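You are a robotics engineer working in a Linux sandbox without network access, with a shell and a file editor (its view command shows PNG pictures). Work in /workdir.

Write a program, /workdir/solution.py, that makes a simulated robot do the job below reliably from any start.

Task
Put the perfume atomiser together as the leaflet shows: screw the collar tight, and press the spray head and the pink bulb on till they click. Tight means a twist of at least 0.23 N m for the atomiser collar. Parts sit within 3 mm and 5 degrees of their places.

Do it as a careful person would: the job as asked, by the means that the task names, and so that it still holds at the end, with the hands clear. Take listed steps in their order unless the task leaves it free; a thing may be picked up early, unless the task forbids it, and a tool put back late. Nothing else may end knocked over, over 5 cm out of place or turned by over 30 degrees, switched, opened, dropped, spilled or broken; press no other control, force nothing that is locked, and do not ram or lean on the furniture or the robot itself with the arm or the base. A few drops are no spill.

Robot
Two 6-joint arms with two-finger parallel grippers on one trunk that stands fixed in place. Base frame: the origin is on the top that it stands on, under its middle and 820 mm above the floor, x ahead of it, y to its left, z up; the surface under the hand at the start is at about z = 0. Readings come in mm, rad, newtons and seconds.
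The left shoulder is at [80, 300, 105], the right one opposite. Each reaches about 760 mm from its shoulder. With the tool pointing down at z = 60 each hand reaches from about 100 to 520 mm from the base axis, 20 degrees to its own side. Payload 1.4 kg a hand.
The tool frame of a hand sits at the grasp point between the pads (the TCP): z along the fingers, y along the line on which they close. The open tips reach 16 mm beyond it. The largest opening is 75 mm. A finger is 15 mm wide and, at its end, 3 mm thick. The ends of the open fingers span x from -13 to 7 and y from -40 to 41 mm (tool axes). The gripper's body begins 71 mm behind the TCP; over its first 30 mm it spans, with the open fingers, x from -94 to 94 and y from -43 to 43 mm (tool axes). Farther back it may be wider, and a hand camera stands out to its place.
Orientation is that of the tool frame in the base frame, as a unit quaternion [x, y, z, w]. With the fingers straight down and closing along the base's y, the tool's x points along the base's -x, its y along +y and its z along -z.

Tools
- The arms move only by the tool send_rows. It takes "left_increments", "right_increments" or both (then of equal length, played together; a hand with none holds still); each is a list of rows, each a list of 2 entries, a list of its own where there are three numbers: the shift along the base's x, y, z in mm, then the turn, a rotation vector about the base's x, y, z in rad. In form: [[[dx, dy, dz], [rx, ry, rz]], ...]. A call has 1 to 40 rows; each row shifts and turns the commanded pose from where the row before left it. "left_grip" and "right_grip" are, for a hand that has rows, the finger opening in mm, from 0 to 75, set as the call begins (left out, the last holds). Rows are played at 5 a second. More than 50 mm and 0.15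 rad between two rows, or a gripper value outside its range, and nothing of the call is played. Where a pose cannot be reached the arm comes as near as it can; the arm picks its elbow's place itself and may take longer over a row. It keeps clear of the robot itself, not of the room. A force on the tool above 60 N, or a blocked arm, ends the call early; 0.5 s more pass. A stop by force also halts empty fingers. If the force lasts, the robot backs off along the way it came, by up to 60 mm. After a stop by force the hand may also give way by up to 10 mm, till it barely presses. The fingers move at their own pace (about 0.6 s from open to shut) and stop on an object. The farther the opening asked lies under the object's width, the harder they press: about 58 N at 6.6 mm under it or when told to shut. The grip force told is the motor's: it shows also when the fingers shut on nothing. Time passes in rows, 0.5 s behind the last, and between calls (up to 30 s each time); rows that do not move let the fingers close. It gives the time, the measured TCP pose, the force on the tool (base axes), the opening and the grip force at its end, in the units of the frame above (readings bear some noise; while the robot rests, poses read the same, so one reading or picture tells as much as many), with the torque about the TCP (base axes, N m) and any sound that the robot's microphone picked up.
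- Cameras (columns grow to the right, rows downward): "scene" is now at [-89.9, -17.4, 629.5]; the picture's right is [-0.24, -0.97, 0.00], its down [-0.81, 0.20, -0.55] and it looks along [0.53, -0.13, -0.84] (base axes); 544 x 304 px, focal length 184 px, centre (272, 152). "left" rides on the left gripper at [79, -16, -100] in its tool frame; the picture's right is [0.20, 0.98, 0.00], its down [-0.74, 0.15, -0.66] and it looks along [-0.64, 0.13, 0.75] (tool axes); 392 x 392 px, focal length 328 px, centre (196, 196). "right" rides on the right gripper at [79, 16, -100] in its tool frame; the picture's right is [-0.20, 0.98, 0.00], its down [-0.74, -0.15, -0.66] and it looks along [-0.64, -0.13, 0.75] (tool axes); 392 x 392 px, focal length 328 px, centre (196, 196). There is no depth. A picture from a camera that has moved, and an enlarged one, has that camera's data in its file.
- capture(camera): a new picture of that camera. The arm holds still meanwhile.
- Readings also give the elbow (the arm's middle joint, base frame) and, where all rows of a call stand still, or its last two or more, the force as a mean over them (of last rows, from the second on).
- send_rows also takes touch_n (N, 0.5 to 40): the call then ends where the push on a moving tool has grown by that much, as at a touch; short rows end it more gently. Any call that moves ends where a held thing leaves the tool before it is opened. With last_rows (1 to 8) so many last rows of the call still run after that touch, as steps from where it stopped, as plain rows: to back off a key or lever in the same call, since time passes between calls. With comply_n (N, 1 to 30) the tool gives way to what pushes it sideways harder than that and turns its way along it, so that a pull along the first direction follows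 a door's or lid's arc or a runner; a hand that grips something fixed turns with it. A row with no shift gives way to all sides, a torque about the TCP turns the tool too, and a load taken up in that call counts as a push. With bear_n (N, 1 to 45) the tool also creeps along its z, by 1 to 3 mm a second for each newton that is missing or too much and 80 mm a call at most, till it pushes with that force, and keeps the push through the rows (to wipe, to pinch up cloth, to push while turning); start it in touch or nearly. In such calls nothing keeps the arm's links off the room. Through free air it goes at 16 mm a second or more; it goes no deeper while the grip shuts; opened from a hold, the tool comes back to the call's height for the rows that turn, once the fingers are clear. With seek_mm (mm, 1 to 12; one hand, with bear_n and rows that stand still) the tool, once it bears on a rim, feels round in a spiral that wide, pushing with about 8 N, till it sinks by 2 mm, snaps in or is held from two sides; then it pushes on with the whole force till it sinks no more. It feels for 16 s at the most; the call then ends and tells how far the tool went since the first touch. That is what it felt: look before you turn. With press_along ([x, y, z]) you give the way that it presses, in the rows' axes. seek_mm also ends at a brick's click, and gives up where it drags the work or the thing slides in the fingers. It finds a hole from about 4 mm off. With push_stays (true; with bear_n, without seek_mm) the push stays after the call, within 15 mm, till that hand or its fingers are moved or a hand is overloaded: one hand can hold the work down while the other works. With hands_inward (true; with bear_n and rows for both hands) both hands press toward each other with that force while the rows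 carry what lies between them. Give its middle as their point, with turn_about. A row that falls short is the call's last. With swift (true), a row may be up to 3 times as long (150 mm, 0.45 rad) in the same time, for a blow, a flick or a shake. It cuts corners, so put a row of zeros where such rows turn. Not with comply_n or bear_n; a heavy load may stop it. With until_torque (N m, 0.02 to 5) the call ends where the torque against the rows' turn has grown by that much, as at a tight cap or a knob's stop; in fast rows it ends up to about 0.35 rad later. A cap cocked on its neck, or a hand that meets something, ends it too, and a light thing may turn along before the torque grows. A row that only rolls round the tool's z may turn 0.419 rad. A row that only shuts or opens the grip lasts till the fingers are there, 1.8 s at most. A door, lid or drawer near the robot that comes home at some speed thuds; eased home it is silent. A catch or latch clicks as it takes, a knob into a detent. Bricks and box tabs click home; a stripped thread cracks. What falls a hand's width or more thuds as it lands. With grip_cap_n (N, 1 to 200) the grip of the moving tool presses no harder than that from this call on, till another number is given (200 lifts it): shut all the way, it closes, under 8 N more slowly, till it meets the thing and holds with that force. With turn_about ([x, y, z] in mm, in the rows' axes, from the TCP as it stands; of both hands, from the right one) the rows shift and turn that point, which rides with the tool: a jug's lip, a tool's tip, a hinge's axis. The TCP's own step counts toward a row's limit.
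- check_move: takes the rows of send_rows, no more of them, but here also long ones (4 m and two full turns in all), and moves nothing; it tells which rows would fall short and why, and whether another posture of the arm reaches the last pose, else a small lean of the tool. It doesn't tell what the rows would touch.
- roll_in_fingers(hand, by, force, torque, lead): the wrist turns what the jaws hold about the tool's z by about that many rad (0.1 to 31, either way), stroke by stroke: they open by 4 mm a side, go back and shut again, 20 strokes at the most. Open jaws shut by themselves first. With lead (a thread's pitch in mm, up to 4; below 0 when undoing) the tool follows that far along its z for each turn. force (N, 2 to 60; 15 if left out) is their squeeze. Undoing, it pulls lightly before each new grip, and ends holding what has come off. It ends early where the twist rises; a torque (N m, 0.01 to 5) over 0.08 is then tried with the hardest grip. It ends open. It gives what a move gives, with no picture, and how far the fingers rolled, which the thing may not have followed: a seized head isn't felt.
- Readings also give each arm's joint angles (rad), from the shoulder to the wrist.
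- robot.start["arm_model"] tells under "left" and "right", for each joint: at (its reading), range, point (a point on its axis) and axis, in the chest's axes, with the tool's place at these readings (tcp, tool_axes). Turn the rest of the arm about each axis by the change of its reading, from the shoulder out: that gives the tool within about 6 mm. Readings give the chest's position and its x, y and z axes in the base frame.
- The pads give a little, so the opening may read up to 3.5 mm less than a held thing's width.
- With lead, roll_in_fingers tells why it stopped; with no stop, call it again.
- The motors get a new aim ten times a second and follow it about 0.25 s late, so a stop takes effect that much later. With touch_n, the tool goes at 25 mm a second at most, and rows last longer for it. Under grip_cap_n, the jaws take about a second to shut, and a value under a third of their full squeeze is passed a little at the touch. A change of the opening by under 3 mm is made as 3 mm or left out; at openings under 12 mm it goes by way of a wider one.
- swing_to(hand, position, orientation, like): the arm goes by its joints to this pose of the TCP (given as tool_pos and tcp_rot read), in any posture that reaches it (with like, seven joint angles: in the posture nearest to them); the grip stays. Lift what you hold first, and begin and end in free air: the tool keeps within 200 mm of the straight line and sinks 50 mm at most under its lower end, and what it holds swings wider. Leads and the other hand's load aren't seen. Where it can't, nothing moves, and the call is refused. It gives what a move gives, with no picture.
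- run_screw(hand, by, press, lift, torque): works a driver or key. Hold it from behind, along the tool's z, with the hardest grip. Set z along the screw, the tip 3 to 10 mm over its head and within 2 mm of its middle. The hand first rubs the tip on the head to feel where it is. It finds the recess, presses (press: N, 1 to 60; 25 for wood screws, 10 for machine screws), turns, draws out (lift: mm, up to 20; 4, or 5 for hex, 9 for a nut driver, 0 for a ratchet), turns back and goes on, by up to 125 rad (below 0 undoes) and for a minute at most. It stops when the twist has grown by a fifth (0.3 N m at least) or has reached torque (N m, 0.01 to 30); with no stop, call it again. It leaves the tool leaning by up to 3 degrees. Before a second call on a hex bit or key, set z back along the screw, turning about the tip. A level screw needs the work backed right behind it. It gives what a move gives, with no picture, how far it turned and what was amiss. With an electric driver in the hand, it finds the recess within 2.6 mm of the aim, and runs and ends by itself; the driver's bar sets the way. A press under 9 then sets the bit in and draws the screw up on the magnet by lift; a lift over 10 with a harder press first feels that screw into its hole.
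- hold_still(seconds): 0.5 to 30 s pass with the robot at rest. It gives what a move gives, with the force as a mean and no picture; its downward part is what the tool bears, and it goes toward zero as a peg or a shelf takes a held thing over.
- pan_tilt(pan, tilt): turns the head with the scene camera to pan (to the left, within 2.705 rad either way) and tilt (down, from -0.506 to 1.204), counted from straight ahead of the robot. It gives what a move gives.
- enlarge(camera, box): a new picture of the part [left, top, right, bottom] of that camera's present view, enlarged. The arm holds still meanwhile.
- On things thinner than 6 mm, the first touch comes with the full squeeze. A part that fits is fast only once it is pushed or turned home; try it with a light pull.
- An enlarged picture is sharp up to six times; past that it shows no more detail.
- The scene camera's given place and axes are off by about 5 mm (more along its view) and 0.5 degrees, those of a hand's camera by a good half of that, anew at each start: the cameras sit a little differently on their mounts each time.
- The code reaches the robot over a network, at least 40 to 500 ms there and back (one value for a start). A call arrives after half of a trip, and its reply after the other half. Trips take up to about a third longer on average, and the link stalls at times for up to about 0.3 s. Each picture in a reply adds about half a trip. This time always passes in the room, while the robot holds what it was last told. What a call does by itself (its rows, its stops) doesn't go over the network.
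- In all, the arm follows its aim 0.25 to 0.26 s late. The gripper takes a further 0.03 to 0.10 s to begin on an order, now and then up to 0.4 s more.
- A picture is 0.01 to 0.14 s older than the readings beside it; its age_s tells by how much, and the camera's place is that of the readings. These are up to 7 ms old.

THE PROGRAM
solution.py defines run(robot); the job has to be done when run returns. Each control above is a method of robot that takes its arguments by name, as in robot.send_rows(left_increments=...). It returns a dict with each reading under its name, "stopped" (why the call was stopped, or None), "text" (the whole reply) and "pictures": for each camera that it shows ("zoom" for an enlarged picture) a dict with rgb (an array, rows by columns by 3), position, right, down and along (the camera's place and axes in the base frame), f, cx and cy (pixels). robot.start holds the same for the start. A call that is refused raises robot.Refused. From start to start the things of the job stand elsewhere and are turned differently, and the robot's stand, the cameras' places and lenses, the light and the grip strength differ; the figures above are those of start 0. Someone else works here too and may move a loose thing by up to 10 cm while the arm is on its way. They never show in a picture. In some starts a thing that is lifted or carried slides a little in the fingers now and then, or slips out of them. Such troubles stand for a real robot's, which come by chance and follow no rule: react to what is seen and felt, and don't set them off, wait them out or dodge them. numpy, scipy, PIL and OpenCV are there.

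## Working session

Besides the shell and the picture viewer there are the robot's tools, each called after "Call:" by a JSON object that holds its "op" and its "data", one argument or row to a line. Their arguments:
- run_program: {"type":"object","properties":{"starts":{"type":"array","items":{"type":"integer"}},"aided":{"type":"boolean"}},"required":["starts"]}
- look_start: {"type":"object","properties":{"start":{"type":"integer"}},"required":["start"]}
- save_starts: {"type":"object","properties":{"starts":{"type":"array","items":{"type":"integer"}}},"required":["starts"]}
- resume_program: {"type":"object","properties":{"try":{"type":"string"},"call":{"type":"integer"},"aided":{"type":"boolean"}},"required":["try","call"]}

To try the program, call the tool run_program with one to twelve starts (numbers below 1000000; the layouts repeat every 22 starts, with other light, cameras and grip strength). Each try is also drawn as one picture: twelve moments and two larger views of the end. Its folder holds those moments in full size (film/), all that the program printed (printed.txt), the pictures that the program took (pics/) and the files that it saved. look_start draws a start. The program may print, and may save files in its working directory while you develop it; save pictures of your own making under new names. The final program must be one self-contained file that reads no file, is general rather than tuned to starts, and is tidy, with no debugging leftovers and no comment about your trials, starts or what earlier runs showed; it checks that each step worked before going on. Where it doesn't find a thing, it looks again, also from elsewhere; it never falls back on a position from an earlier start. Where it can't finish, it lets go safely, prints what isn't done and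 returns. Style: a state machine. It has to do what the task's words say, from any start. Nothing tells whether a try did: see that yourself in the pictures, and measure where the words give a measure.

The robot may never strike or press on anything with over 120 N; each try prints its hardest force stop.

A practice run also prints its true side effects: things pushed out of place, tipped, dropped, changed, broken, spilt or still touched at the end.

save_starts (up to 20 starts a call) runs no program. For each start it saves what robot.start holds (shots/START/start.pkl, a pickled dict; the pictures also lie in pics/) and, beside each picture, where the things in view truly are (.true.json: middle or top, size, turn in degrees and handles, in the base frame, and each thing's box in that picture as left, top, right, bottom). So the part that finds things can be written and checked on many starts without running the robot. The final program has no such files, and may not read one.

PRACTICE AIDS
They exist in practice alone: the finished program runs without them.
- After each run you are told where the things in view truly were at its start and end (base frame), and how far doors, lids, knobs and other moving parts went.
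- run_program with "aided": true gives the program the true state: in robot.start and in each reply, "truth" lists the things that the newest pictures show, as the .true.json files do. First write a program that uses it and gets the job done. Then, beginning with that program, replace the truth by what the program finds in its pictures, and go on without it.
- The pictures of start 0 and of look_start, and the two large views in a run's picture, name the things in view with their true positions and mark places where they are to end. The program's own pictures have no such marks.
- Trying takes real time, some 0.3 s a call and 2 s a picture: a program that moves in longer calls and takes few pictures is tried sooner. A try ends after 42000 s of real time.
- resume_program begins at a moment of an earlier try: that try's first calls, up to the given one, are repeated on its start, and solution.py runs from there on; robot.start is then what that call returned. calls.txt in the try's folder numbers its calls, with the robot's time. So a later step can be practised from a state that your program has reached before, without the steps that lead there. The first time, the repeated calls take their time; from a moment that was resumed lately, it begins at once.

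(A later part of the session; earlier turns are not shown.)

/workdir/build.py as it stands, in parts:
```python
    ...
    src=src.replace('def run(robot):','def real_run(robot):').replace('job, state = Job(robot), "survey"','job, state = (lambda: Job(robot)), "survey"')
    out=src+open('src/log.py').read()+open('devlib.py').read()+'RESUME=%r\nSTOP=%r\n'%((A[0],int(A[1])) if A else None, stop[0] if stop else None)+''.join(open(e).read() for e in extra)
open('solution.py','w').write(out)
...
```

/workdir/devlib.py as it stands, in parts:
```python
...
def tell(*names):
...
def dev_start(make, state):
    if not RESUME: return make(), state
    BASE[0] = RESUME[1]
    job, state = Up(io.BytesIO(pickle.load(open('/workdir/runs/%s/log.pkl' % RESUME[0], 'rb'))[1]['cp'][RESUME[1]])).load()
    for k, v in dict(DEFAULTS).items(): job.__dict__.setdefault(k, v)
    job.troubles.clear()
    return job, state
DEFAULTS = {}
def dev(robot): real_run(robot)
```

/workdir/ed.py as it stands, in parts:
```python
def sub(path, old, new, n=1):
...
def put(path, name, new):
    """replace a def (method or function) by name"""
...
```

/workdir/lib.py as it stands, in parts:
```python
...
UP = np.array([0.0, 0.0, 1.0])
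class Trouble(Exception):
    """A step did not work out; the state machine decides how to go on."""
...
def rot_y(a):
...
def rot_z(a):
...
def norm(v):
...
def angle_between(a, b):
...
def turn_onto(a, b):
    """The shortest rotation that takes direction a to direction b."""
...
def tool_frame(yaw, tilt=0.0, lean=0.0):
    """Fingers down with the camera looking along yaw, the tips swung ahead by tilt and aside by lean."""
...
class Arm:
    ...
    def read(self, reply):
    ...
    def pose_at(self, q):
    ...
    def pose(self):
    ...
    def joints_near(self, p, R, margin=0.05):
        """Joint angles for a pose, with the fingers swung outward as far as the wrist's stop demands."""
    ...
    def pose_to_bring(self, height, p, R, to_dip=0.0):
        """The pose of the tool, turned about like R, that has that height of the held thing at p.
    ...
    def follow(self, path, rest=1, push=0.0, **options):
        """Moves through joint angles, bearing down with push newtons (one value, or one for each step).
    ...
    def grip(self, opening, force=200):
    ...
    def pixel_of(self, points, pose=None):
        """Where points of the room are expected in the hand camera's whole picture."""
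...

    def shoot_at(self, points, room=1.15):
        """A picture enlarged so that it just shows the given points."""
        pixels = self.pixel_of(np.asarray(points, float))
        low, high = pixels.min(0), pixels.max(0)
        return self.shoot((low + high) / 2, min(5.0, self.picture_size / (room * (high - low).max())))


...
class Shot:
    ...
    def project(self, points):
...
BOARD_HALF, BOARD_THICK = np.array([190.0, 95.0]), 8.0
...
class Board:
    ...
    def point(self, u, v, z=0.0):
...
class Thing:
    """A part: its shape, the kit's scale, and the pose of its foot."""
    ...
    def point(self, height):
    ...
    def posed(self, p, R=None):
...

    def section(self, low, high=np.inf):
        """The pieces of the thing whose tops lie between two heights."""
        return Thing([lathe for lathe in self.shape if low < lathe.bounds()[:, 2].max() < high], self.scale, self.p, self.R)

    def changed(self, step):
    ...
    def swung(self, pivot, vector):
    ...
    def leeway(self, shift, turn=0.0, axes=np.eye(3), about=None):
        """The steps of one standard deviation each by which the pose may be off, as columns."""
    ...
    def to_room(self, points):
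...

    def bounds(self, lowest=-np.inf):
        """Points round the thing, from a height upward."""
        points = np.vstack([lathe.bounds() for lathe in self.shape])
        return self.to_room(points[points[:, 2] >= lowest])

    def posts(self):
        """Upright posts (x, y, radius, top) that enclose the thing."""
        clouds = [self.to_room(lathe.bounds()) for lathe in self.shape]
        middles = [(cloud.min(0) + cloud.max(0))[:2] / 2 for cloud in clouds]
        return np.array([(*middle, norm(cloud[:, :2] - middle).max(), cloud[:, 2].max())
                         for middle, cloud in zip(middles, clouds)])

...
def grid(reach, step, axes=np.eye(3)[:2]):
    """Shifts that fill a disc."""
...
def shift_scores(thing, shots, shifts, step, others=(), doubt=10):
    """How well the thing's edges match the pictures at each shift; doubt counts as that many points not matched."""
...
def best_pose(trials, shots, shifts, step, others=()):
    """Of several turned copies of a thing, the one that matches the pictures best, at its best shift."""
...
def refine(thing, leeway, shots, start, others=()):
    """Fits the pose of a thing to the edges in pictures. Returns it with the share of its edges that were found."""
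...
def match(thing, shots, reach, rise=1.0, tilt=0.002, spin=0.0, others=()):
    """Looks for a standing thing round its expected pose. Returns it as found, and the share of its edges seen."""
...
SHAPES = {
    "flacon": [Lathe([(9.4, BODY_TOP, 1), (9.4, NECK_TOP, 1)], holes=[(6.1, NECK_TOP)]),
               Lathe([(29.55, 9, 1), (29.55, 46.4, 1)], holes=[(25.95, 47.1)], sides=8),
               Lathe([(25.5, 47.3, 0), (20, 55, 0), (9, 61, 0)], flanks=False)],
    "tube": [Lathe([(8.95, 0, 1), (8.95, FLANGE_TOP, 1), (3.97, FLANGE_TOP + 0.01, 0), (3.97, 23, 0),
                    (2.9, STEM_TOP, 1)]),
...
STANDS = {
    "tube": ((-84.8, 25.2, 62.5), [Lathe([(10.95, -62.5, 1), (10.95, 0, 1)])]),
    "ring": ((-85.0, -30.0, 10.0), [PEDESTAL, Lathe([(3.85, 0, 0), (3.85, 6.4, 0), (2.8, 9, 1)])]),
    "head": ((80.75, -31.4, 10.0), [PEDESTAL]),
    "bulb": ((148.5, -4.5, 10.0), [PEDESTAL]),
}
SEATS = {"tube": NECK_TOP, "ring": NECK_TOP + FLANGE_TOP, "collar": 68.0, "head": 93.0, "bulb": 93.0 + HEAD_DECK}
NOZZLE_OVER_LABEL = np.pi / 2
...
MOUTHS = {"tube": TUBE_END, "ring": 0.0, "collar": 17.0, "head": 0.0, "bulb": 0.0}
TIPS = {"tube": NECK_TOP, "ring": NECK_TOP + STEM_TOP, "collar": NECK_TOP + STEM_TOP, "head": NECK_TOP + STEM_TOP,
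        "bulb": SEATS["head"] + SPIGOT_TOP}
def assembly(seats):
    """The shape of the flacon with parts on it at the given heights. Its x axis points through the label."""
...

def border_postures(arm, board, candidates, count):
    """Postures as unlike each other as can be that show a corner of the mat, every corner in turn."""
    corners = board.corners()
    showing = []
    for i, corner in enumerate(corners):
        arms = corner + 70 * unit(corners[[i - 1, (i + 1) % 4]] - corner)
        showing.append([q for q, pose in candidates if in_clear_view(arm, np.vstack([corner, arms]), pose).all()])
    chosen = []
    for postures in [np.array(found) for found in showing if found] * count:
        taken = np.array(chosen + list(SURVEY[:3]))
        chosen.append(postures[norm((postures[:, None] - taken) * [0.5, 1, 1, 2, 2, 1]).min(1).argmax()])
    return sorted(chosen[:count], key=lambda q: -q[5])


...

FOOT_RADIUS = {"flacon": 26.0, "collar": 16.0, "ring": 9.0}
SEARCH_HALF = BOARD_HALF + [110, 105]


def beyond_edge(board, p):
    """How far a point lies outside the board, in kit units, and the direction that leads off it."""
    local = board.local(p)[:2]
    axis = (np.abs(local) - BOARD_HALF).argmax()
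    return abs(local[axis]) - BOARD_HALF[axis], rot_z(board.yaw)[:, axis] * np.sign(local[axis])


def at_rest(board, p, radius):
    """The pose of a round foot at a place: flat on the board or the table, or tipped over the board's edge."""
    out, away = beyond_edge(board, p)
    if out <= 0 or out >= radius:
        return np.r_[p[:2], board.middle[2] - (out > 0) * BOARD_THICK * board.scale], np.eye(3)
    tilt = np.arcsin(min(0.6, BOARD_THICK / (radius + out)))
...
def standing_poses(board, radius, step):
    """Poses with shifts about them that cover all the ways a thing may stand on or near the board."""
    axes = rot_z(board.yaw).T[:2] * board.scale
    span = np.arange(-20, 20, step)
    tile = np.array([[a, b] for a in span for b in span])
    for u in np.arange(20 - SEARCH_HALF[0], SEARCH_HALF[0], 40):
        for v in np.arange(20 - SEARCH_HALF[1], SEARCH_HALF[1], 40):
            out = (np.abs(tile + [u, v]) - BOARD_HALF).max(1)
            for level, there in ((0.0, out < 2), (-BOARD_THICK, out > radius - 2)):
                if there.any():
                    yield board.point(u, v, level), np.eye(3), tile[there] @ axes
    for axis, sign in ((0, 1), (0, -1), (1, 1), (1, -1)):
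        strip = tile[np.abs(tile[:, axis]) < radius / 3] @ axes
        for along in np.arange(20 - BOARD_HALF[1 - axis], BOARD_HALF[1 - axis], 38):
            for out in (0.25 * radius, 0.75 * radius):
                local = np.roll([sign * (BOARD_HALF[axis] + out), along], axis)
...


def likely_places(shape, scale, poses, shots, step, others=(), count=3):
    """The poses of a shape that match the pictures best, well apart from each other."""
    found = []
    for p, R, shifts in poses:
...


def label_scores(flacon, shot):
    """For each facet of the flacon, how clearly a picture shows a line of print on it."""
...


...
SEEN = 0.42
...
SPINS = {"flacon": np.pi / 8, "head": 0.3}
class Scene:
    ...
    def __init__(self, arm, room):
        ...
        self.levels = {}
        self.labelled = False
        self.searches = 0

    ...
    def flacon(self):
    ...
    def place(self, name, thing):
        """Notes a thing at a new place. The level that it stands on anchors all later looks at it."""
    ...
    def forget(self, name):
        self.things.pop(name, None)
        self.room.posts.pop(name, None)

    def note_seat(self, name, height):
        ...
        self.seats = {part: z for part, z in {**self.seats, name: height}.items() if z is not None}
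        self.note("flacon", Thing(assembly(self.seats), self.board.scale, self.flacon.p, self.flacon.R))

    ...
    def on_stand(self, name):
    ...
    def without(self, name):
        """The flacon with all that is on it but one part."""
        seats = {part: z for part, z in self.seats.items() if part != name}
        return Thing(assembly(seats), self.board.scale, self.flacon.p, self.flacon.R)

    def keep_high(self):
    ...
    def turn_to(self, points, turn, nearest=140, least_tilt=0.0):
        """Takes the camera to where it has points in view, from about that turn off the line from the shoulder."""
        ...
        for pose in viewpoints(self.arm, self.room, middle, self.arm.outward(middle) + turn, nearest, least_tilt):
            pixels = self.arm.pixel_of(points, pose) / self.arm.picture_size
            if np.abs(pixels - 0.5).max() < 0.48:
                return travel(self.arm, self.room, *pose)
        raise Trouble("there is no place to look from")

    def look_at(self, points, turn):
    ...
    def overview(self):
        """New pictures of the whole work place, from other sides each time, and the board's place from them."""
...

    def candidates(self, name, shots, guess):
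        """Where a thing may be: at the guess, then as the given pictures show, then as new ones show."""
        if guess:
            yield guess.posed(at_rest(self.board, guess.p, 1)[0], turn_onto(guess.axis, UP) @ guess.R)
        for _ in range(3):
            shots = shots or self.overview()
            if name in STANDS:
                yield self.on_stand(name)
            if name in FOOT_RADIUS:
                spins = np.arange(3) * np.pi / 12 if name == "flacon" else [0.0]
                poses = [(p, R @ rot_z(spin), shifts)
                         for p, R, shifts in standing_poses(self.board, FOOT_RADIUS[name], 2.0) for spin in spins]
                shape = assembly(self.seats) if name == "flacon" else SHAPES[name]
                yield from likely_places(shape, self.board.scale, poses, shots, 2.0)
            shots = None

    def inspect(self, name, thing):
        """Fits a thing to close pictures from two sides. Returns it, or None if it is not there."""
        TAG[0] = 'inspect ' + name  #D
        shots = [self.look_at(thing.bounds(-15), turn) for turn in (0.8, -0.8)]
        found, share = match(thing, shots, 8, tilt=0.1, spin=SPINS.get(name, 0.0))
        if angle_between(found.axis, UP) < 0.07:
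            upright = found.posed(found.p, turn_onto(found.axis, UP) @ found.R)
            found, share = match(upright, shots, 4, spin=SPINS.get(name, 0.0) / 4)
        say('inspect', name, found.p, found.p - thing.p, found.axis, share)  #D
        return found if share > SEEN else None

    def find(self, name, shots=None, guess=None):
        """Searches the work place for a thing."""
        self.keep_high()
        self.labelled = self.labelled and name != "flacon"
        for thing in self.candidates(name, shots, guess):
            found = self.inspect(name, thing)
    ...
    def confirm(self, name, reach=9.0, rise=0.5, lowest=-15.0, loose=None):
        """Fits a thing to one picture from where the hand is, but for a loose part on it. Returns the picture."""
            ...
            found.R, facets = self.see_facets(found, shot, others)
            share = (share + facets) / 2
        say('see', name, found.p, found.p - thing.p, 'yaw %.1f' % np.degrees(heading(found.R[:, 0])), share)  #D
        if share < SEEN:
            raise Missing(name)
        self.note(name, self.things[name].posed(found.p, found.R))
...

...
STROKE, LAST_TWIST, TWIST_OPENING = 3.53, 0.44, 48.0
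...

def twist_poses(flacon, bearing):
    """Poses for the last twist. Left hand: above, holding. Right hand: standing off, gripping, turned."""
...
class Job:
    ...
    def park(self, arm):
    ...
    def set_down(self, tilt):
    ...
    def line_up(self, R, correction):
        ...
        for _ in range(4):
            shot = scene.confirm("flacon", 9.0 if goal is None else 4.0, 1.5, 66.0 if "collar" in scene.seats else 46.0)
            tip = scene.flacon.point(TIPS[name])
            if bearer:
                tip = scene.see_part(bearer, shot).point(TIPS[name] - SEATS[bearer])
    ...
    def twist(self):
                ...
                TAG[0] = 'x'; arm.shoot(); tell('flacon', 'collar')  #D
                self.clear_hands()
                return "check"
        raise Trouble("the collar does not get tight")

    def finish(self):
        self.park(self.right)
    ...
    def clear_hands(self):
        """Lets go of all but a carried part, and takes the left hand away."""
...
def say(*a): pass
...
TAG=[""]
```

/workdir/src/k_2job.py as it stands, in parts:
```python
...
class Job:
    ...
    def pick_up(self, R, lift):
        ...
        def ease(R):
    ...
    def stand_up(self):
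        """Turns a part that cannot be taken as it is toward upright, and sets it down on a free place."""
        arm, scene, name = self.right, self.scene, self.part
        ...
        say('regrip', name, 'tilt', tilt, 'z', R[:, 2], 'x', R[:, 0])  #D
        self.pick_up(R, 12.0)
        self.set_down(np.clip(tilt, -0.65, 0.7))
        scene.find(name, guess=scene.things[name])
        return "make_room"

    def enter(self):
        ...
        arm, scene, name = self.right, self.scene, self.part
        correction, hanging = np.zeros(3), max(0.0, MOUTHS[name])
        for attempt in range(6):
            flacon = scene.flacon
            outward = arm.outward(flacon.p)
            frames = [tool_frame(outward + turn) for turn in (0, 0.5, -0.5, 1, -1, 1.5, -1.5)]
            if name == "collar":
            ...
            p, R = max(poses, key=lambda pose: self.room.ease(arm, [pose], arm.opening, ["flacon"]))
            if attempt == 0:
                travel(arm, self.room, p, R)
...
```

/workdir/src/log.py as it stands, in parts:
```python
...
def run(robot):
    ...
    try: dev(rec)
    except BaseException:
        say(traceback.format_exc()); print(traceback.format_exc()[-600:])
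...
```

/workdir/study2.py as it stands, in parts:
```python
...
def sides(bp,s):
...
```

```bash
cd /workdir && grep "inspect flacon" runs/03[3-7]*/say.txt | awk '$NF>0.25 && $NF<0.57' | sed 's/  */ /g; s/runs.//; s/.say.txt//' | cut -c1-140; grep -h "STATE enter" runs/037_start123/say.txt
```

```text
033_start2:[40] inspect flacon [347.9 -35.22 -1.99] [ 0.66 1.01 -1.3 ] [ 0. -0. 1.] 0.56
033_start2:[289] inspect flacon [256.41 -93.59 -1.76] [-1.19 -0.61 -1.07] [ 0. -0. 1.] 0.54
033_start2:[405] inspect flacon [ 213.29 -184.69 -3.93] [ 0.07 -0.23 0.38] [-0.18 -0.03 0.98] 0.54
034_start2:[40] inspect flacon [347.83 -35.41 -1.69] [ 0.64 0.8 -1.26] [ 0. -0. 1.] 0.52
035_start6:[40] inspect flacon [261.24 -46.26 -7.57] [-0.79 -1. 0.43] [-0. -0. 1.] 0.50
035_start6:[234] inspect flacon [252.96 -44.5 -8.18] [-0.32 -1.17 -0.18] [ 0. -0. 1.] 0.53
035_start6:[499] inspect flacon [398.92 39.07 -9.06] [ 2.11 -0.46 -1.06] [ 0. -0. 1.] 0.38
035_start6:[525] inspect flacon [399.08 39.07 -8.89] [-0.75 1.41 -0.89] [0. 0. 1.] 0.32
035_start6:[549] inspect flacon [399.17 39.24 -9.27] [ 0.66 -0.85 -1.27] [ 0. -0. 1.] 0.35
035_start6:[573] inspect flacon [398.56 39.17 -8.5 ] [-1.05 1.33 -0.5 ] [ 0. -0. 1.] 0.30
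035_start6:[599] inspect flacon [399.01 39.04 -9.26] [ 2.02 -0.56 -1.26] [ 0. -0. 1.] 0.35
035_start6:[631] inspect flacon [398.91 39.37 -9.12] [-0.76 1.63 -1.12] [ 0. -0. 1.] 0.34
035_start6:[647] inspect flacon [399.02 39.17 -9.36] [ 2.17 -0.42 -1.36] [ 0. -0. 1.] 0.38
035_start6:[697] inspect flacon [399.15 39.34 -9.72] [ 2.51 -0.29 -1.72] [ 0. -0. 1.] 0.37
035_start6:[729] inspect flacon [399.39 39.41 -9.71] [-0.6 1.71 -1.71] [ 0. -0. 1.] 0.37
035_start6:[747] inspect flacon [398.72 38.89 -8.95] [ 1.95 -0.74 -0.95] [ 0. -0. 1.] 0.31
035_start6:[795] inspect flacon [399.09 39.1 -9.47] [ 0.6 -1.06 -1.46] [ 0. -0. 1.] 0.38
037_start124:[40] inspect flacon [376.49 -99.31 -0.63] [ 1.62 0.34 -0.09] [ 0. -0. 1.] 0.56
[73] STATE enter ['tube'] call 73 t 207 real 209 cpu 34
[103] STATE enter ['ring'] call 103 t 251 real 260 cpu 35
[130] STATE enter ['collar'] call 130 t 289 real 305 cpu 36
[300] STATE enter ['head'] call 300 t 634 real 816 cpu 45
[329] STATE enter ['bulb'] call 329 t 670 real 874 cpu 46
```

```bash
cd /workdir && python3 - <<'E'
from ed import *
put('e','bounds','''
    def bounds(self, lowest=-np.inf):
        """Points round the thing, from a level over its foot upward."""
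        points = self.to_room(np.vstack([lathe.bounds() for lathe in self.shape]))
        return points[points[:, 2] >= self.p[2] + lowest * self.scale]

    @property
    def middle(self):
        heights = (self.bounds() - self.p) @ self.axis
        return self.p + self.axis * (heights.min() + heights.max()) / 2
''')
sub('i','''FOOT_RADIUS = {"flacon": 26.0, "collar": 16.0, "ring": 9.0}
SEARCH_HALF = BOARD_HALF + [110, 105]
''','''SEARCH_HALF = BOARD_HALF + [110, 105]

# The ways in which a thing may rest: its tilt, its roll about its own axis, the headings that look unlike each other,
# and the radius of its foot if it can stand tipped over the board's edge.
Rest = namedtuple("Rest", "tilt roll headings foot")
ALL_ROUND = np.arange(32) * np.pi / 16
RESTS = {
    "flacon": [Rest(0, 0, np.arange(3) * np.pi / 12, 26)],
    "tube": [Rest(1.69, 0, ALL_ROUND, 0), Rest(1.35, 0, ALL_ROUND, 0)],
    "ring": [Rest(0, 0, [0], 9)],
    "collar": [Rest(0, 0, [0], 16), Rest(np.pi / 2, 0, ALL_ROUND[:16:2], 0)],
    "head": [Rest(0, 0, ALL_ROUND[::2], 0)] + [Rest(np.pi / 2, roll, ALL_ROUND[::2], 0) for roll in (0.35, 2.79)],
    "bulb": [Rest(0, 0, [0], 0), Rest(1.24, 0, ALL_ROUND[::2], 0)],
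}
''')
sub('i','''    for axis, sign in ((0, 1), (0, -1), (1, 1), (1, -1)):
        strip''','''    for axis, sign in ((0, 1), (0, -1), (1, 1), (1, -1)) if radius else ():
        strip''')
put('i','likely_places','''
def likely_places(shape, board, rest, shots, count=3):
    """The poses of a shape resting in one way that match the pictures best, well apart, each with its score."""
    lying = Thing(shape, board.scale, np.zeros(3), rot_y(rest.tilt) @ rot_z(rest.roll))
    foot = -np.r_[lying.middle[:2], lying.bounds()[:, 2].min() * (rest.tilt > 0)]
    found = []
    for p, R, shifts in standing_poses(board, rest.foot, 2.0):
        middle = p + foot + lying.middle
        showing = [shot for shot in shots if (np.abs(shot.project(middle) / shot.size - 0.5) < 0.5).all()]
        for turn in [R @ rot_z(yaw) for yaw in rest.headings]:
            thing = lying.posed(p + turn @ foot, turn @ lying.R)
            scores = shift_scores(thing, showing, shifts, 2.0, doubt=60)
            found.append((scores.max(), thing.posed(thing.p + shifts[scores.argmax()])))
    best = []
    for score, thing in sorted(found, key=lambda entry: -entry[0]):
        if len(best) < count and all(norm(thing.p - other.p) > 20 for _, other in best):
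            say('   candidate', thing.middle, thing.axis, score)  #D
            best.append((score, thing))
    return best
''')
put('j','candidates','''
    def candidates(self, name, shots, guess):
        """Where a thing may be: at the guess, then as the given pictures show, then as new ones show."""
        if guess:
            yield guess.posed(at_rest(self.board, guess.p, 1)[0], turn_onto(guess.axis, UP) @ guess.R)
        shape = assembly(self.seats) if name == "flacon" else SHAPES[name]
        for attempt in range(3):
            shots = shots or self.overview()
            if name in STANDS:
                yield self.on_stand(name)
            rests = RESTS[name] if attempt or name in self.handled else RESTS[name][:1]
            places = [place for rest in rests for place in likely_places(shape, self.board, rest, shots)]
            yield from [thing for _, thing in sorted(places, key=lambda place: -place[0])[:4]]
            shots = None
''')
put('j','inspect','''
    def inspect(self, name, thing):
        """Fits a thing to close pictures from two sides. Returns it, or None if it is not there."""
        TAG[0] = 'inspect ' + name  #D
        shots = [self.look_at(thing.bounds(-25), turn) for turn in (0.8, -0.8)]
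        trials = [thing.swung(thing.middle, UP * turn) for turn in np.linspace(-0.4, 0.4, 17)]
        found = best_pose(trials, shots, grid(8, 0.5), 0.5)
        found = refine(found, found.leeway([4, 4, 1], 0.1, about=found.middle), shots, found)[0]
        if angle_between(found.axis, UP) < 0.07:
            upright = found.posed(found.p, turn_onto(found.axis, UP) @ found.R)
            found = match(upright, shots, 4, spin=SPINS.get(name, 0.0) / 4)[0]
        twins = [found, found.swung(found.middle, np.pi * found.R[:, 0])] if name == "collar" else [found]
        shares = [np.mean([match(twin, [shot], 2, tilt=0.02)[1] for shot in shots]) for twin in twins]
        say('inspect', name, found.p, found.p - thing.p, found.axis, *shares); tell(name)  #D
        return twins[np.argmax(shares)] if max(shares) > (SEEN if name == "flacon" else 0.58) else None
''')
sub('j','''        self.things.pop(name, None)
''','''        self.handled.add(name)
        self.things.pop(name, None)
''')
sub('j','''        self.labelled = False
''','''        self.handled = set()
        self.labelled = False
''')
sub('devlib.py','    job.troubles.clear()\n','''    job.troubles.clear()
    job.scene.__dict__.setdefault('handled', set(job.parts[:1])); job.right.__dict__.setdefault('taken', job.right.held)
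''')
E
cat > drop.py <<'E'
_travel = travel
DROP = [True]
def travel(arm, room, p, R):
    if DROP[0] and arm.held:
        DROP[0] = False
        mid = arm.pose[0] + (p - arm.pose[0]) * 0.35
        _travel(arm, room, *arm.pose_at(arm.joints_near(np.r_[mid[:2], p[2] - 10], R)))
        arm.grip(arm.opening + 6); arm.follow([arm.aim] * 3)
        raise Trouble("slip")
    return _travel(arm, room, p, R)
E
python3 build.py 037_start123 130 stop=screw,collar drop.py
```

```text
Traceback (most recent call last):
  File "<stdin>", line 2, in <module>
  File "/workdir/ed.py", line 9, in put
    s=open(path).read(); m=list(re.finditer(r'^( *)def %s\(.*\n(?:(?:\1 .*)?\n)*'%name, s, re.M)); assert len(m)==1,(name,len(m))
                                                                                                          ^^^^^^^^^
AssertionError: ('bounds', 2)
```

Call:
{"op": "resume_program", "data": {
  "try": "037_start123",
  "call": 130,
  "aided": true
}}

```text
start 123: the program ran to its end; ended at 427 s after 69 calls; force stops 0; side effects: none; picture: runs/038_start123/film.png
truly, at the start (base frame, mm): cut glass flacon middle [362.0, -81.0, 38.0], turned 64.0 degrees; dip tube middle [319.0, -18.0, 45.0], turned -88.0 degrees; atomiser collar middle [323.0, -184.0, 8.0], turned -88.0 degrees; spray head middle [259.0, -186.0, 24.0], turned -88.0 degrees; atomiser bulb middle [295.0, -253.0, 37.0], turned -88.0 degrees; roller heater switch middle [453.0, 270.0, 19.0], turned to -0.0 degrees (shut 0.0, open 50.0); hair dryer switch middle [352.0, 393.0, 38.0], turned to -0.0 degrees (shut 0.0, open 50.0); roller heater lid middle [523.0, 345.0, 92.0], turned to -0.0 degrees (shut 0.0, open 95.0); hair dryer middle [334.0, 360.0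, 26.0], turned -90.0 degrees; rechargeable cell middle [379.0, -401.0, -1.0], turned -70.0 degrees; curling wand cord middle [538.0, -317.0, 39.0]; roller heater middle [524.0, 345.0, 25.0], turned -90.0 degrees; hot roller middle [359.0, 450.0, 20.0], turned 90.0 degrees; toothbrush charger middle [548.0, -270.0, 7.0], turned -90.0 degrees; wax heat dial middle [426.0, 120.0, 30.0], turned to 0.0 degrees (shut 0.0, open 140.0); battery charger middle [516.0, -410.0, 4.0], turned -90.0 degrees
truly, at the end (base frame, mm): cut glass flacon middle [262.0, -91.0, 38.0], turned 62.0 degrees; dip tube middle [262.0, -91.0, 61.0], turned -138.0 degrees; sealing ring middle [262.0, -91.0, 81.0], turned 136.0 degrees; atomiser collar middle [262.0, -91.0, 82.0], turned -44.0 degrees; spray head middle [259.0, -186.0, 24.0], turned -89.0 degrees; atomiser bulb middle [295.0, -254.0, 37.0], turned -89.0 degrees; roller heater switch middle [453.0, 270.0, 19.0], turned to -0.0 degrees (shut 0.0, open 50.0); hair dryer switch middle [352.0, 393.0, 38.0], turned to -0.0 degrees (shut 0.0, open 50.0); atomiser parts board middle [296.0, -104.0, 26.0], turned -89.0 degrees; roller heater lid middle [523.0, 345.0, 92.0], turned to -0.0 degrees (shut 0.0, open 95.0); hair dryer middle [334.0, 360.0, 26.0], turned -90.0 degrees; roller heater middle [524.0, 345.0, 25.0], turned -90.0 degrees; hot roller middle [359.0, 450.0, 20.0], turned 90.0 degrees; wax heat dial middle [426.0, 120.0, 30.0], turned to 0.0 degrees (shut 0.0, open 140.0); wax warmer middle [514.0, 120.0, 28.0], turned -90.0 degrees; wax warmer cord middle [642.0, 191.0, 74.0]
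truly, parts that move: roller heater switch turns from 0 (shut) to 50 (open) degrees: -0 at the start, -0 to -0 on the way, -0 at the end; hair dryer switch turns from 0 (shut) to 50 (open) degrees: -0 at the start, -0 to -0 on the way, -0 at the end; roller heater lid turns from 0 (shut) to 95 (open) degrees: -0 at the start, -0 to -0 on the way, -0 at the end; wax heat dial turns from 0 (shut) to 140 (open) degrees: 0 at the start, 0 to 0 on the way, 0 at the end; oil diffuser lid turns from 0 (shut) to 100 (open) degrees: -0 at the start, -0 to -0 on the way, -0 at the end; curling wand switch turns from 0 (shut) to 50 (open) degrees: -0 at the start, -0 to -0 on the way, -0 at the end
Traceback (most recent call last):
  File "solution.py", line 2071, in run
    try: dev(rec)
         ~~~^^^^^
  File "solution.py", line 2108, in dev
    def dev(robot): real_run(robot)
                    ~~~~~~~~^^^^^^^
  File "solution.py", line 2034, in real_run
    dev_state(job, state)  #D
    ~~~~~~~~~^^^^^^^^^^^^
  File "solution.py", line 2098, in dev_state
    if STOP and (state, job.parts[0] if job.parts else '') == STOP: raise KeyboardInterrupt
                                                                    ^^^^^^^^^^^^^^^^^^^^^^^
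KeyboardInterrupt
```

```bash
cd /workdir && cat > e1.py <<'E'
from ed import *
sub('e','''        """Points round the thing, from a height upward."""
        points = np.vstack([lathe.bounds() for lathe in self.shape])
        return self.to_room(points[points[:, 2] >= lowest])
''','''        """Points round the thing, from a level over its foot upward."""
        points = self.to_room(np.vstack([lathe.bounds() for lathe in self.shape]))
        return points[points[:, 2] >= self.p[2] + lowest * self.scale]

    @property
    def middle(self):
        heights = (self.bounds() - self.p) @ self.axis
        return self.p + self.axis * (heights.min() + heights.max()) / 2
''')
sub('i','''FOOT_RADIUS = {"flacon": 26.0, "collar": 16.0, "ring": 9.0}
SEARCH_HALF = BOARD_HALF + [110, 105]
''','''SEARCH_HALF = BOARD_HALF + [110, 105]

# The ways in which a thing may rest: its tilt, its roll about its own axis, the headings that look unlike each other,
# and the radius of its foot if it can stand tipped over the board's edge.
Rest = namedtuple("Rest", "tilt roll headings foot")
ALL_ROUND = np.arange(32) * np.pi / 16
RESTS = {
    "flacon": [Rest(0, 0, np.arange(3) * np.pi / 12, 26)],
    "tube": [Rest(1.69, 0, ALL_ROUND, 0), Rest(1.35, 0, ALL_ROUND, 0)],
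    "ring": [Rest(0, 0, [0], 9)],
    "collar": [Rest(0, 0, [0], 16), Rest(np.pi / 2, 0, ALL_ROUND[:16:2], 0)],
    "head": [Rest(0, 0, ALL_ROUND[::2], 0)] + [Rest(np.pi / 2, roll, ALL_ROUND[::2], 0) for roll in (0.35, 2.79)],
    "bulb": [Rest(0, 0, [0], 0), Rest(1.24, 0, ALL_ROUND[::2], 0)],
}
''')
sub('i','''    for axis, sign in ((0, 1), (0, -1), (1, 1), (1, -1)):
        strip''','''    for axis, sign in ((0, 1), (0, -1), (1, 1), (1, -1)) if radius else ():
        strip''')
put('i','likely_places','''
def likely_places(shape, board, rest, shots, count=3):
    """The poses of a shape resting in one way that match the pictures best, well apart, each with its score."""
    lying = Thing(shape, board.scale, np.zeros(3), rot_y(rest.tilt) @ rot_z(rest.roll))
    foot = -np.r_[lying.middle[:2], lying.bounds()[:, 2].min() * (rest.tilt > 0)]
    found = []
    for p, R, shifts in standing_poses(board, rest.foot, 2.0):
        middle = p + foot + lying.middle
        showing = [shot for shot in shots if (np.abs(shot.project(middle) / shot.size - 0.5) < 0.5).all()]
        for turn in [R @ rot_z(yaw) for yaw in rest.headings]:
            thing = lying.posed(p + turn @ foot, turn @ lying.R)
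            scores = shift_scores(thing, showing, shifts, 2.0, doubt=60)
            found.append((scores.max(), thing.posed(thing.p + shifts[scores.argmax()])))
    best = []
    for score, thing in sorted(found, key=lambda entry: -entry[0]):
        if len(best) < count and all(norm(thing.p - other.p) > 20 for _, other in best):
            say('   candidate', thing.middle, thing.axis, score)  #D
            best.append((score, thing))
    return best
''')
put('j','candidates','''
    def candidates(self, name, shots, guess):
        """Where a thing may be: at the guess, then as the given pictures show, then as new ones show."""
        if guess:
            yield guess.posed(at_rest(self.board, guess.p, 1)[0], turn_onto(guess.axis, UP) @ guess.R)
        shape = assembly(self.seats) if name == "flacon" else SHAPES[name]
        for attempt in range(3):
            shots = shots or self.overview()
            if name in STANDS:
                yield self.on_stand(name)
            rests = RESTS[name] if attempt or name in self.handled else RESTS[name][:1]
            places = [place for rest in rests for place in likely_places(shape, self.board, rest, shots)]
            yield from [thing for _, thing in sorted(places, key=lambda place: -place[0])[:4]]
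            shots = None
''')
put('j','inspect','''
    def inspect(self, name, thing):
        """Fits a thing to close pictures from two sides. Returns it, or None if it is not there."""
        TAG[0] = 'inspect ' + name  #D
        shots = [self.look_at(thing.bounds(-25), turn) for turn in (0.8, -0.8)]
        trials = [thing.swung(thing.middle, UP * turn) for turn in np.linspace(-0.4, 0.4, 17)]
        found = best_pose(trials, shots, grid(8, 0.5), 0.5)
        found = refine(found, found.leeway([4, 4, 1], 0.1, about=found.middle), shots, found)[0]
        if angle_between(found.axis, UP) < 0.07:
            upright = found.posed(found.p, turn_onto(found.axis, UP) @ found.R)
            found = match(upright, shots, 4, spin=SPINS.get(name, 0.0) / 4)[0]
        twins = [found, found.swung(found.middle, np.pi * found.R[:, 0])] if name == "collar" else [found]
        shares = [np.mean([match(twin, [shot], 2, tilt=0.02)[1] for shot in shots]) for twin in twins]
        say('inspect', name, found.p, found.p - thing.p, found.axis, *shares); tell(name)  #D
        return twins[np.argmax(shares)] if max(shares) > (SEEN if name == "flacon" else 0.58) else None
''')
sub('j','''        self.things.pop(name, None)
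''','''        self.handled.add(name)
        self.things.pop(name, None)
''')
sub('j','''        self.labelled = False
''','''        self.handled = set()
        self.labelled = False
''')
sub('devlib.py','    job.troubles.clear()\n','''    job.troubles.clear()
    job.scene.__dict__.setdefault('handled', set(job.parts[:1])); job.right.__dict__.setdefault('taken', job.right.held)
''')
sub('src/log.py','    except BaseException:','    except KeyboardInterrupt: pass\n    except BaseException:')
E
python3 e1.py && python3 build.py 037_start123 73 stop=take,ring drop.py
```

```text
(no output)
```

```bash
cd /workdir && cat > e1.py <<'E'
from ed import *
sub('k_2','''        self.pick_up(R, 12.0)
''','''        self.pick_up(R, 12.0)
        if name == "tube":
            return "take"
''')
sub('k_2','''"""Turns a part that cannot be taken as it is toward upright, and sets it down on a free place."""''','''"""Sets a part that cannot be taken as it is upright on a free place. The tube is just held at a slant."""''')
sub('k_2','''        correction, hanging = np.zeros(3), max(0.0, MOUTHS[name])
''','''        correction = np.zeros(3)
''')
s=open('src/k_2job.py').read()
a=s.index('            flacon = scene.flacon\n            outward = arm.outward(flacon.p)\n'); b=s.index('            if attempt == 0:')
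open('src/k_2job.py','w').write(s[:a]+'            p, R = best_entry(arm, self.room, name, scene.flacon)\n'+s[b:])
sub('k_1','def twist_poses(','''def best_entry(arm, room, name, flacon):
    """The easiest pose of the tool that has the held part upright over the flacon."""
    outward = arm.outward(flacon.p)
    frames = [tool_frame(outward + turn) for turn in sorted(np.arange(-2.5, 2.6, 0.5), key=abs)]
    if name == "collar":
        frames = [tool_frame(outward + STROKE / 2)]
    if name == "head":
        frames = [flacon.R @ rot_z(NOZZLE_OVER_LABEL) @ arm.held.R.T]
    over = flacon.point(TIPS[name] + max(0.0, MOUTHS[name]) + 11)
    ways = [[arm.pose_to_bring(MOUTHS[name], over, R), arm.pose_to_bring(0, flacon.point(SEATS[name]), R)] for R in frames]
    return max(ways, key=lambda poses: room.ease(arm, poses, arm.opening, ["flacon"]))[0]


def twist_poses(''')
E
python3 e1.py && python3 build.py 037_start123 73 stop=take,ring drop.py
```

```text
(no output)
```

Call:
{"op": "resume_program", "data": {
  "try": "037_start123",
  "call": 73,
  "aided": true
}}

```text
start 123: the program ran to its end; ended at 526 s after 109 calls; force stops 0; side effects: atom pump is still touched; picture: runs/039_start123/film.png
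truly, at the start (base frame, mm): cut glass flacon middle [362.0, -81.0, 38.0], turned 64.0 degrees; dip tube middle [319.0, -18.0, 45.0], turned -88.0 degrees; atomiser collar middle [323.0, -184.0, 8.0], turned -88.0 degrees; spray head middle [259.0, -186.0, 24.0], turned -88.0 degrees; atomiser bulb middle [295.0, -253.0, 37.0], turned -88.0 degrees; roller heater switch middle [453.0, 270.0, 19.0], turned to -0.0 degrees (shut 0.0, open 50.0); hair dryer switch middle [352.0, 393.0, 38.0], turned to -0.0 degrees (shut 0.0, open 50.0); roller heater lid middle [523.0, 345.0, 92.0], turned to -0.0 degrees (shut 0.0, open 95.0); hair dryer middle [334.0, 360.0, 26.0], turned -90.0 degrees; rechargeable cell middle [379.0, -401.0, -1.0], turned -70.0 degrees; curling wand cord middle [538.0, -317.0, 39.0]; roller heater middle [524.0, 345.0, 25.0], turned -90.0 degrees; hot roller middle [359.0, 450.0, 20.0], turned 90.0 degrees; toothbrush charger middle [548.0, -270.0, 7.0], turned -90.0 degrees; wax heat dial middle [426.0, 120.0, 30.0], turned to 0.0 degrees (shut 0.0, open 140.0); battery charger middle [516.0, -410.0, 4.0], turned -90.0 degrees
truly, at the end (base frame, mm): cut glass flacon middle [277.0, -105.0, 38.0], turned 64.0 degrees; dip tube middle [225.0, -387.0, 152.0], turned -106.0 degrees; atomiser collar middle [323.0, -184.0, 8.0], turned -89.0 degrees; spray head middle [259.0, -186.0, 24.0], turned -89.0 degrees; atomiser bulb middle [295.0, -254.0, 37.0], turned -89.0 degrees; roller heater switch middle [453.0, 270.0, 19.0], turned to -0.0 degrees (shut 0.0, open 50.0); hair dryer switch middle [352.0, 393.0, 38.0], turned to -0.0 degrees (shut 0.0, open 50.0); roller heater lid middle [523.0, 345.0, 92.0], turned to -0.0 degrees (shut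 0.0, open 95.0); curling wand switch middle [273.0, -400.0, 35.0], turned to -0.0 degrees (shut 0.0, open 50.0); hair dryer middle [334.0, 360.0, 26.0], turned -90.0 degrees; roller heater middle [524.0, 345.0, 25.0], turned -90.0 degrees; curling wand middle [278.0, -500.0, 9.0], turned -90.0 degrees; hot roller middle [359.0, 450.0, 20.0], turned 90.0 degrees; wax heat dial middle [426.0, 120.0, 30.0], turned to 0.0 degrees (shut 0.0, open 140.0); rechargeable cell middle [379.0, -401.0, -1.0], turned -70.0 degrees; wax warmer middle [514.0, 120.0, 28.0], turned -90.0 degrees
truly, parts that move: roller heater switch turns from 0 (shut) to 50 (open) degrees: -0 at the start, -0 to -0 on the way, -0 at the end; hair dryer switch turns from 0 (shut) to 50 (open) degrees: -0 at the start, -0 to -0 on the way, -0 at the end; roller heater lid turns from 0 (shut) to 95 (open) degrees: -0 at the start, -0 to -0 on the way, -0 at the end; wax heat dial turns from 0 (shut) to 140 (open) degrees: 0 at the start, 0 to 0 on the way, 0 at the end; oil diffuser lid turns from 0 (shut) to 100 (open) degrees: -0 at the start, -0 to -0 on the way, -0 at the end; curling wand switch turns from 0 (shut) to 50 (open) degrees: -0 at the start, -0 to -0 on the way, -0 at the end; cleaner start button slides from 0 (shut) to 3 (open) mm: -0 at the start, -0 to -0 on the way, -0 at the end
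Not finished: the flacon is not where it was expected. Still to be fitted: tube, ring, collar, head, bulb.
```

```bash
cd /workdir && W=170 ./sy | grep -v "^ \|^<\|^$" | head -50
```

```text
[0] STATE enter ['tube'] call 73 t 207 real 151 cpu 1
[3] TROUBLE enter ['tube'] Trouble('slip') Traceback (most recent call last):
[6] STATE search ['tube'] call 79 t 214 real 157 cpu 1
[18] board again [-0.2 0.33 0. ] -0 0.64
[22] inspect tube [320.41 -13.23 59.14] [ 0.74 0.28 -0.94] [ 0. -0. 1.] 0.49
[22] tube [303, -12] y-1 t83 z[-11, 21];
[22] candidate [300.14 -8.9 7.5 ] [ 0.19 0.97 -0.12] 0.35
[22] candidate [ 108.24 -380.53 -0.57] [-0. -0.99 -0.12] 0.35
[22] candidate [ 205.24 -258.28 -0.57] [-0. -0.99 -0.12] 0.28
[22] candidate [302.09 -6.81 7.63] [0. 0.98 0.22] 0.43
[22] candidate [ 103.88 -370.58 -0.44] [-0. -0.98 0.22] 0.35
[22] candidate [ 466.01 -393.19 -0.44] [-0.19 0.96 0.22] 0.30
[26] inspect tube [301.46 7.7 11.02] [-0.64 -1.49 -0.2 ] [0.01 0.98 0.2 ] 0.63
[26] tube [303, -12] y-1 t83 z[-11, 21];
[26] STATE make_room ['tube'] call 99 t 301 real 351 cpu 128
[26] STATE take ['tube'] call 99 t 301 real 351 cpu 128
[26] grasp tube ease -124.20 z [ 0.17 -0.89 -0.42] x [-0.59 -0.43 0.68]
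[26] STATE stand_up ['tube'] call 99 t 301 real 351 cpu 128
[26] regrip tube tilt 1.20 z [ 0.06 -0.17 -0.98] x [-0.03 -0.98 0.17]
[29] see tube [302.26 5.93 11.11] [ 0.81 -1.77 0.09] yaw 90.1 0.59
[36] gripped tcp [303.02 23.08 18.46] off [ 0.94 -0.02 -0.86] F [-0.2 -1.1 0.8] T [0.01 0.05 0.04] open 7.10
[37] STATE take ['tube'] call 110 t 323 real 372 cpu 128
[38] held tube [15.35 0.15 9.97] [-0.32 -0.69 -0.16] axis [-94.01 1.15] [-0.81 0.86] 0.85
[38] STATE enter ['tube'] call 111 t 323 real 372 cpu 128
[40] held tube [15.51 0.13 9.69] [-0.16 -0.72 -0.44] axis [-94.21 0.98] [-1.01 0.69] 0.77
[41] see flacon [ 269.71 -103.56 -3.75] [-8.8 -1.6 0. ] yaw 18.9 0.00
[41] TROUBLE enter ['tube'] Missing('the flacon is not where it was expected') 
[43] STATE search ['tube'] call 116 t 331 real 384 cpu 129
[55] board again [0.06 0.1 0. ] -0 0.58
[55] candidate [ 279. -102.33 41.32] [0. 0. 1.] 0.59
[55] candidate [ 466.68 -360.99 33.25] [0. 0. 1.] 0.19
[55] candidate [ 500.48 -279.19 33.25] [0. 0. 1.] 0.18
[59] inspect flacon [ 278.71 -102.11 -4.02] [-0.28 0.22 -1.05] [ 0. -0. 1.] 0.56
[59] flacon [277, -105] y64 t0 z[-1, 77];
[59] STATE take ['tube'] call 132 t 389 real 471 cpu 139
[60] held tube [15.44 0.22 10. ] [-0.23 -0.62 -0.12] axis [-94.24 0.57] [-1.04 0.27] 0.87
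[60] STATE enter ['tube'] call 133 t 389 real 473 cpu 139
[62] held tube [15.77 0.04 9.73] [ 0.1 -0.81 -0.4 ] axis [-94.06 1.04] [-0.86 0.75] 0.79
[63] see flacon [ 269.91 -103.71 -4.02] [-8.8 -1.6 0. ] yaw 19.0 0.00
[63] TROUBLE enter ['tube'] Missing('the flacon is not where it was expected') 
[65] STATE search ['tube'] call 138 t 398 real 484 cpu 140
[77] board again [-0.62 -0.25 0. ] -0 0.32
[77] candidate [ 278.37 -102.56 41.32] [0. 0. 1.] 0.48
[77] candidate [ 270.06 -161.36 41.32] [0. 0. 1.] 0.18
[77] candidate [427.38 109.9 33.25] [0. 0. 1.] 0.18
[81] inspect flacon [ 278.36 -101.79 -3.9 ] [-0.01 0.77 -0.92] [0. 0. 1.] 0.60
[81] flacon [277, -105] y64 t0 z[-1, 77];
[81] STATE take ['tube'] call 154 t 445 real 556 cpu 149
[82] held tube [15.42 0.3 10.16] [-0.25 -0.54 0.03] axis [-94.22 0.58] [-1.02 0.28] 0.88
[82] STATE enter ['tube'] call 155 t 445 real 558 cpu 149
```

```bash
cd /workdir && python3 show.py 5 0.7 039:24,26,29,40,41
```

```text
(no output)
```

View /workdir/v/a.png

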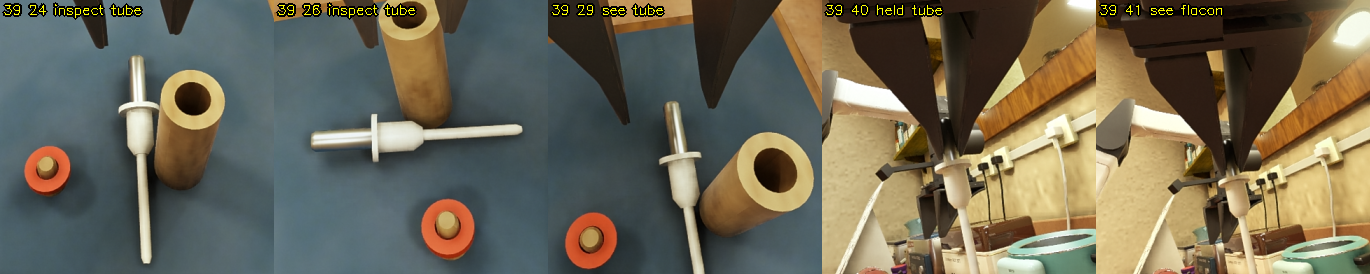

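```bash
cd /workdir && cat > e1.py <<'E'
from ed import *
sub('e','''    def section(self, low, high=np.inf):
        """The pieces of the thing whose tops lie between two heights."""
        return Thing([lathe for lathe in self.shape if low < lathe.bounds()[:, 2].max() < high], self.scale, self.p, self.R)
''','''    def shaped(self, shape):
        return Thing(shape, self.scale, self.p, self.R)

    def section(self, low, high=np.inf):
        """The pieces of the thing whose tops lie between two heights."""
        return self.shaped([lathe for lathe in self.shape if low < lathe.bounds()[:, 2].max() < high])
''')
sub('j','Thing(assembly(self.seats), self.board.scale, self.flacon.p, self.flacon.R)','self.flacon.shaped(assembly(self.seats))')
sub('j','''        seats = {part: z for part, z in self.seats.items() if part != name}
        return Thing(assembly(seats), self.board.scale, self.flacon.p, self.flacon.R)
''','''        return self.flacon.shaped(assembly({part: z for part, z in self.seats.items() if part != name}))
''')
sub('i','def label_scores(','''def own_share(name, thing, shots):
    """The share of a thing's edges, without those of its stand, that each picture shows by itself."""
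    count = len(SHAPES[name] if name in STANDS else thing.shape)
    part, stand = thing.shaped(thing.shape[:count]), thing.shaped(thing.shape[count:])
    return np.mean([match(part, [shot], 2, tilt=0.02, others=[stand])[1] for shot in shots])


def label_scores(''')
sub('j','shares = [np.mean([match(twin, [shot], 2, tilt=0.02)[1] for shot in shots]) for twin in twins]','shares = [own_share(name, twin, shots) for twin in twins]')
sub('j','''            share = (share + facets) / 2
''','''            share = (share + facets) / 2
        if name in STANDS:
            share = own_share(name, found, [shot])
''')
sub('j','(SEEN if name == "flacon" else 0.58)','(SEEN if name == "flacon" else 0.53)')
sub('j','''            pixels = self.arm.pixel_of(points, pose) / self.arm.picture_size
            if np.abs(pixels - 0.5).max() < 0.48:
''','''            if self.arm.sees(points, pose):
''')
sub('b','''    def shoot_at(''','''    def sees(self, points, pose=None):
        return np.abs(self.pixel_of(points, pose) / self.picture_size - 0.5).max() < 0.48

    def shoot_at(''')
sub('k_2','''            shot = scene.confirm("flacon", 9.0 if goal is None else 4.0, 1.5, 66.0 if "collar" in scene.seats else 46.0)
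            tip = scene.flacon.point(TIPS[name])
''','''            if bearer or arm.sees(scene.flacon.point(40)):
                shot = scene.confirm("flacon", 9.0 if goal is None else 4.0, 1.5, 66.0 if "collar" in scene.seats else 46.0)
            tip = scene.flacon.point(TIPS[name])
''')
sub('k_2','''            if attempt == 0:
                travel''','''            if attempt == 0:
                if not arm.sees(scene.flacon.point(35), (p, R)):
                    scene.turn_to(scene.flacon.bounds(), 0.0)
                    scene.confirm("flacon")
                travel''')
sub('k_2','''            self.clear_hands()
            self.park(self.right)
''','''            self.clear_hands()
            if self.carrying:
                self.set_down(0.0)
            self.park(self.right)
''')
E
python3 e1.py && python3 build.py 039_start123 111 stop=take,ring
```

```text
(no output)
```

Call:
{"op": "resume_program", "data": {
  "try": "039_start123",
  "call": 111,
  "aided": true
}}

```text
start 123: the program ran to its end; ended at 402 s after 48 calls; force stops 0; side effects: none; picture: runs/040_start123/film.png
truly, at the start (base frame, mm): cut glass flacon middle [362.0, -81.0, 38.0], turned 64.0 degrees; dip tube middle [319.0, -18.0, 45.0], turned -88.0 degrees; atomiser collar middle [323.0, -184.0, 8.0], turned -88.0 degrees; spray head middle [259.0, -186.0, 24.0], turned -88.0 degrees; atomiser bulb middle [295.0, -253.0, 37.0], turned -88.0 degrees; roller heater switch middle [453.0, 270.0, 19.0], turned to -0.0 degrees (shut 0.0, open 50.0); hair dryer switch middle [352.0, 393.0, 38.0], turned to -0.0 degrees (shut 0.0, open 50.0); roller heater lid middle [523.0, 345.0, 92.0], turned to -0.0 degrees (shut 0.0, open 95.0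); hair dryer middle [334.0, 360.0, 26.0], turned -90.0 degrees; rechargeable cell middle [379.0, -401.0, -1.0], turned -70.0 degrees; curling wand cord middle [538.0, -317.0, 39.0]; roller heater middle [524.0, 345.0, 25.0], turned -90.0 degrees; hot roller middle [359.0, 450.0, 20.0], turned 90.0 degrees; toothbrush charger middle [548.0, -270.0, 7.0], turned -90.0 degrees; wax heat dial middle [426.0, 120.0, 30.0], turned to 0.0 degrees (shut 0.0, open 140.0); battery charger middle [516.0, -410.0, 4.0], turned -90.0 degrees
truly, at the end (base frame, mm): cut glass flacon middle [281.0, -100.0, 38.0], turned 65.0 degrees; dip tube middle [281.0, -100.0, 61.0], turned -18.0 degrees; sealing ring middle [263.0, -19.0, 11.0], turned -89.0 degrees; atomiser collar middle [323.0, -184.0, 8.0], turned -89.0 degrees; spray head middle [259.0, -186.0, 24.0], turned -89.0 degrees; atomiser bulb middle [295.0, -254.0, 37.0], turned -89.0 degrees; roller heater switch middle [453.0, 270.0, 19.0], turned to -0.0 degrees (shut 0.0, open 50.0); hair dryer switch middle [352.0, 393.0, 38.0], turned to -0.0 degrees (shut 0.0, open 50.0); atomiser parts board middle [296.0, -104.0, 26.0], turned -89.0 degrees; roller heater lid middle [523.0, 345.0, 92.0], turned to -0.0 degrees (shut 0.0, open 95.0); hair dryer middle [334.0, 360.0, 26.0], turned -90.0 degrees; roller heater middle [524.0, 345.0, 25.0], turned -90.0 degrees; hot roller middle [359.0, 450.0, 20.0], turned 90.0 degrees; wax heat dial middle [426.0, 120.0, 30.0], turned to 0.0 degrees (shut 0.0, open 140.0); wax warmer middle [514.0, 120.0, 28.0], turned -90.0 degrees; wax warmer cord middle [642.0, 191.0, 74.0]
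truly, parts that move: roller heater switch turns from 0 (shut) to 50 (open) degrees: -0 at the start, -0 to -0 on the way, -0 at the end; hair dryer switch turns from 0 (shut) to 50 (open) degrees: -0 at the start, -0 to -0 on the way, -0 at the end; roller heater lid turns from 0 (shut) to 95 (open) degrees: -0 at the start, -0 to -0 on the way, -0 at the end; wax heat dial turns from 0 (shut) to 140 (open) degrees: 0 at the start, 0 to 0 on the way, 0 at the end; cleaner start button slides from 0 (shut) to 3 (open) mm: -0 at the start, -0 to -0 on the way, -0 at the end
```

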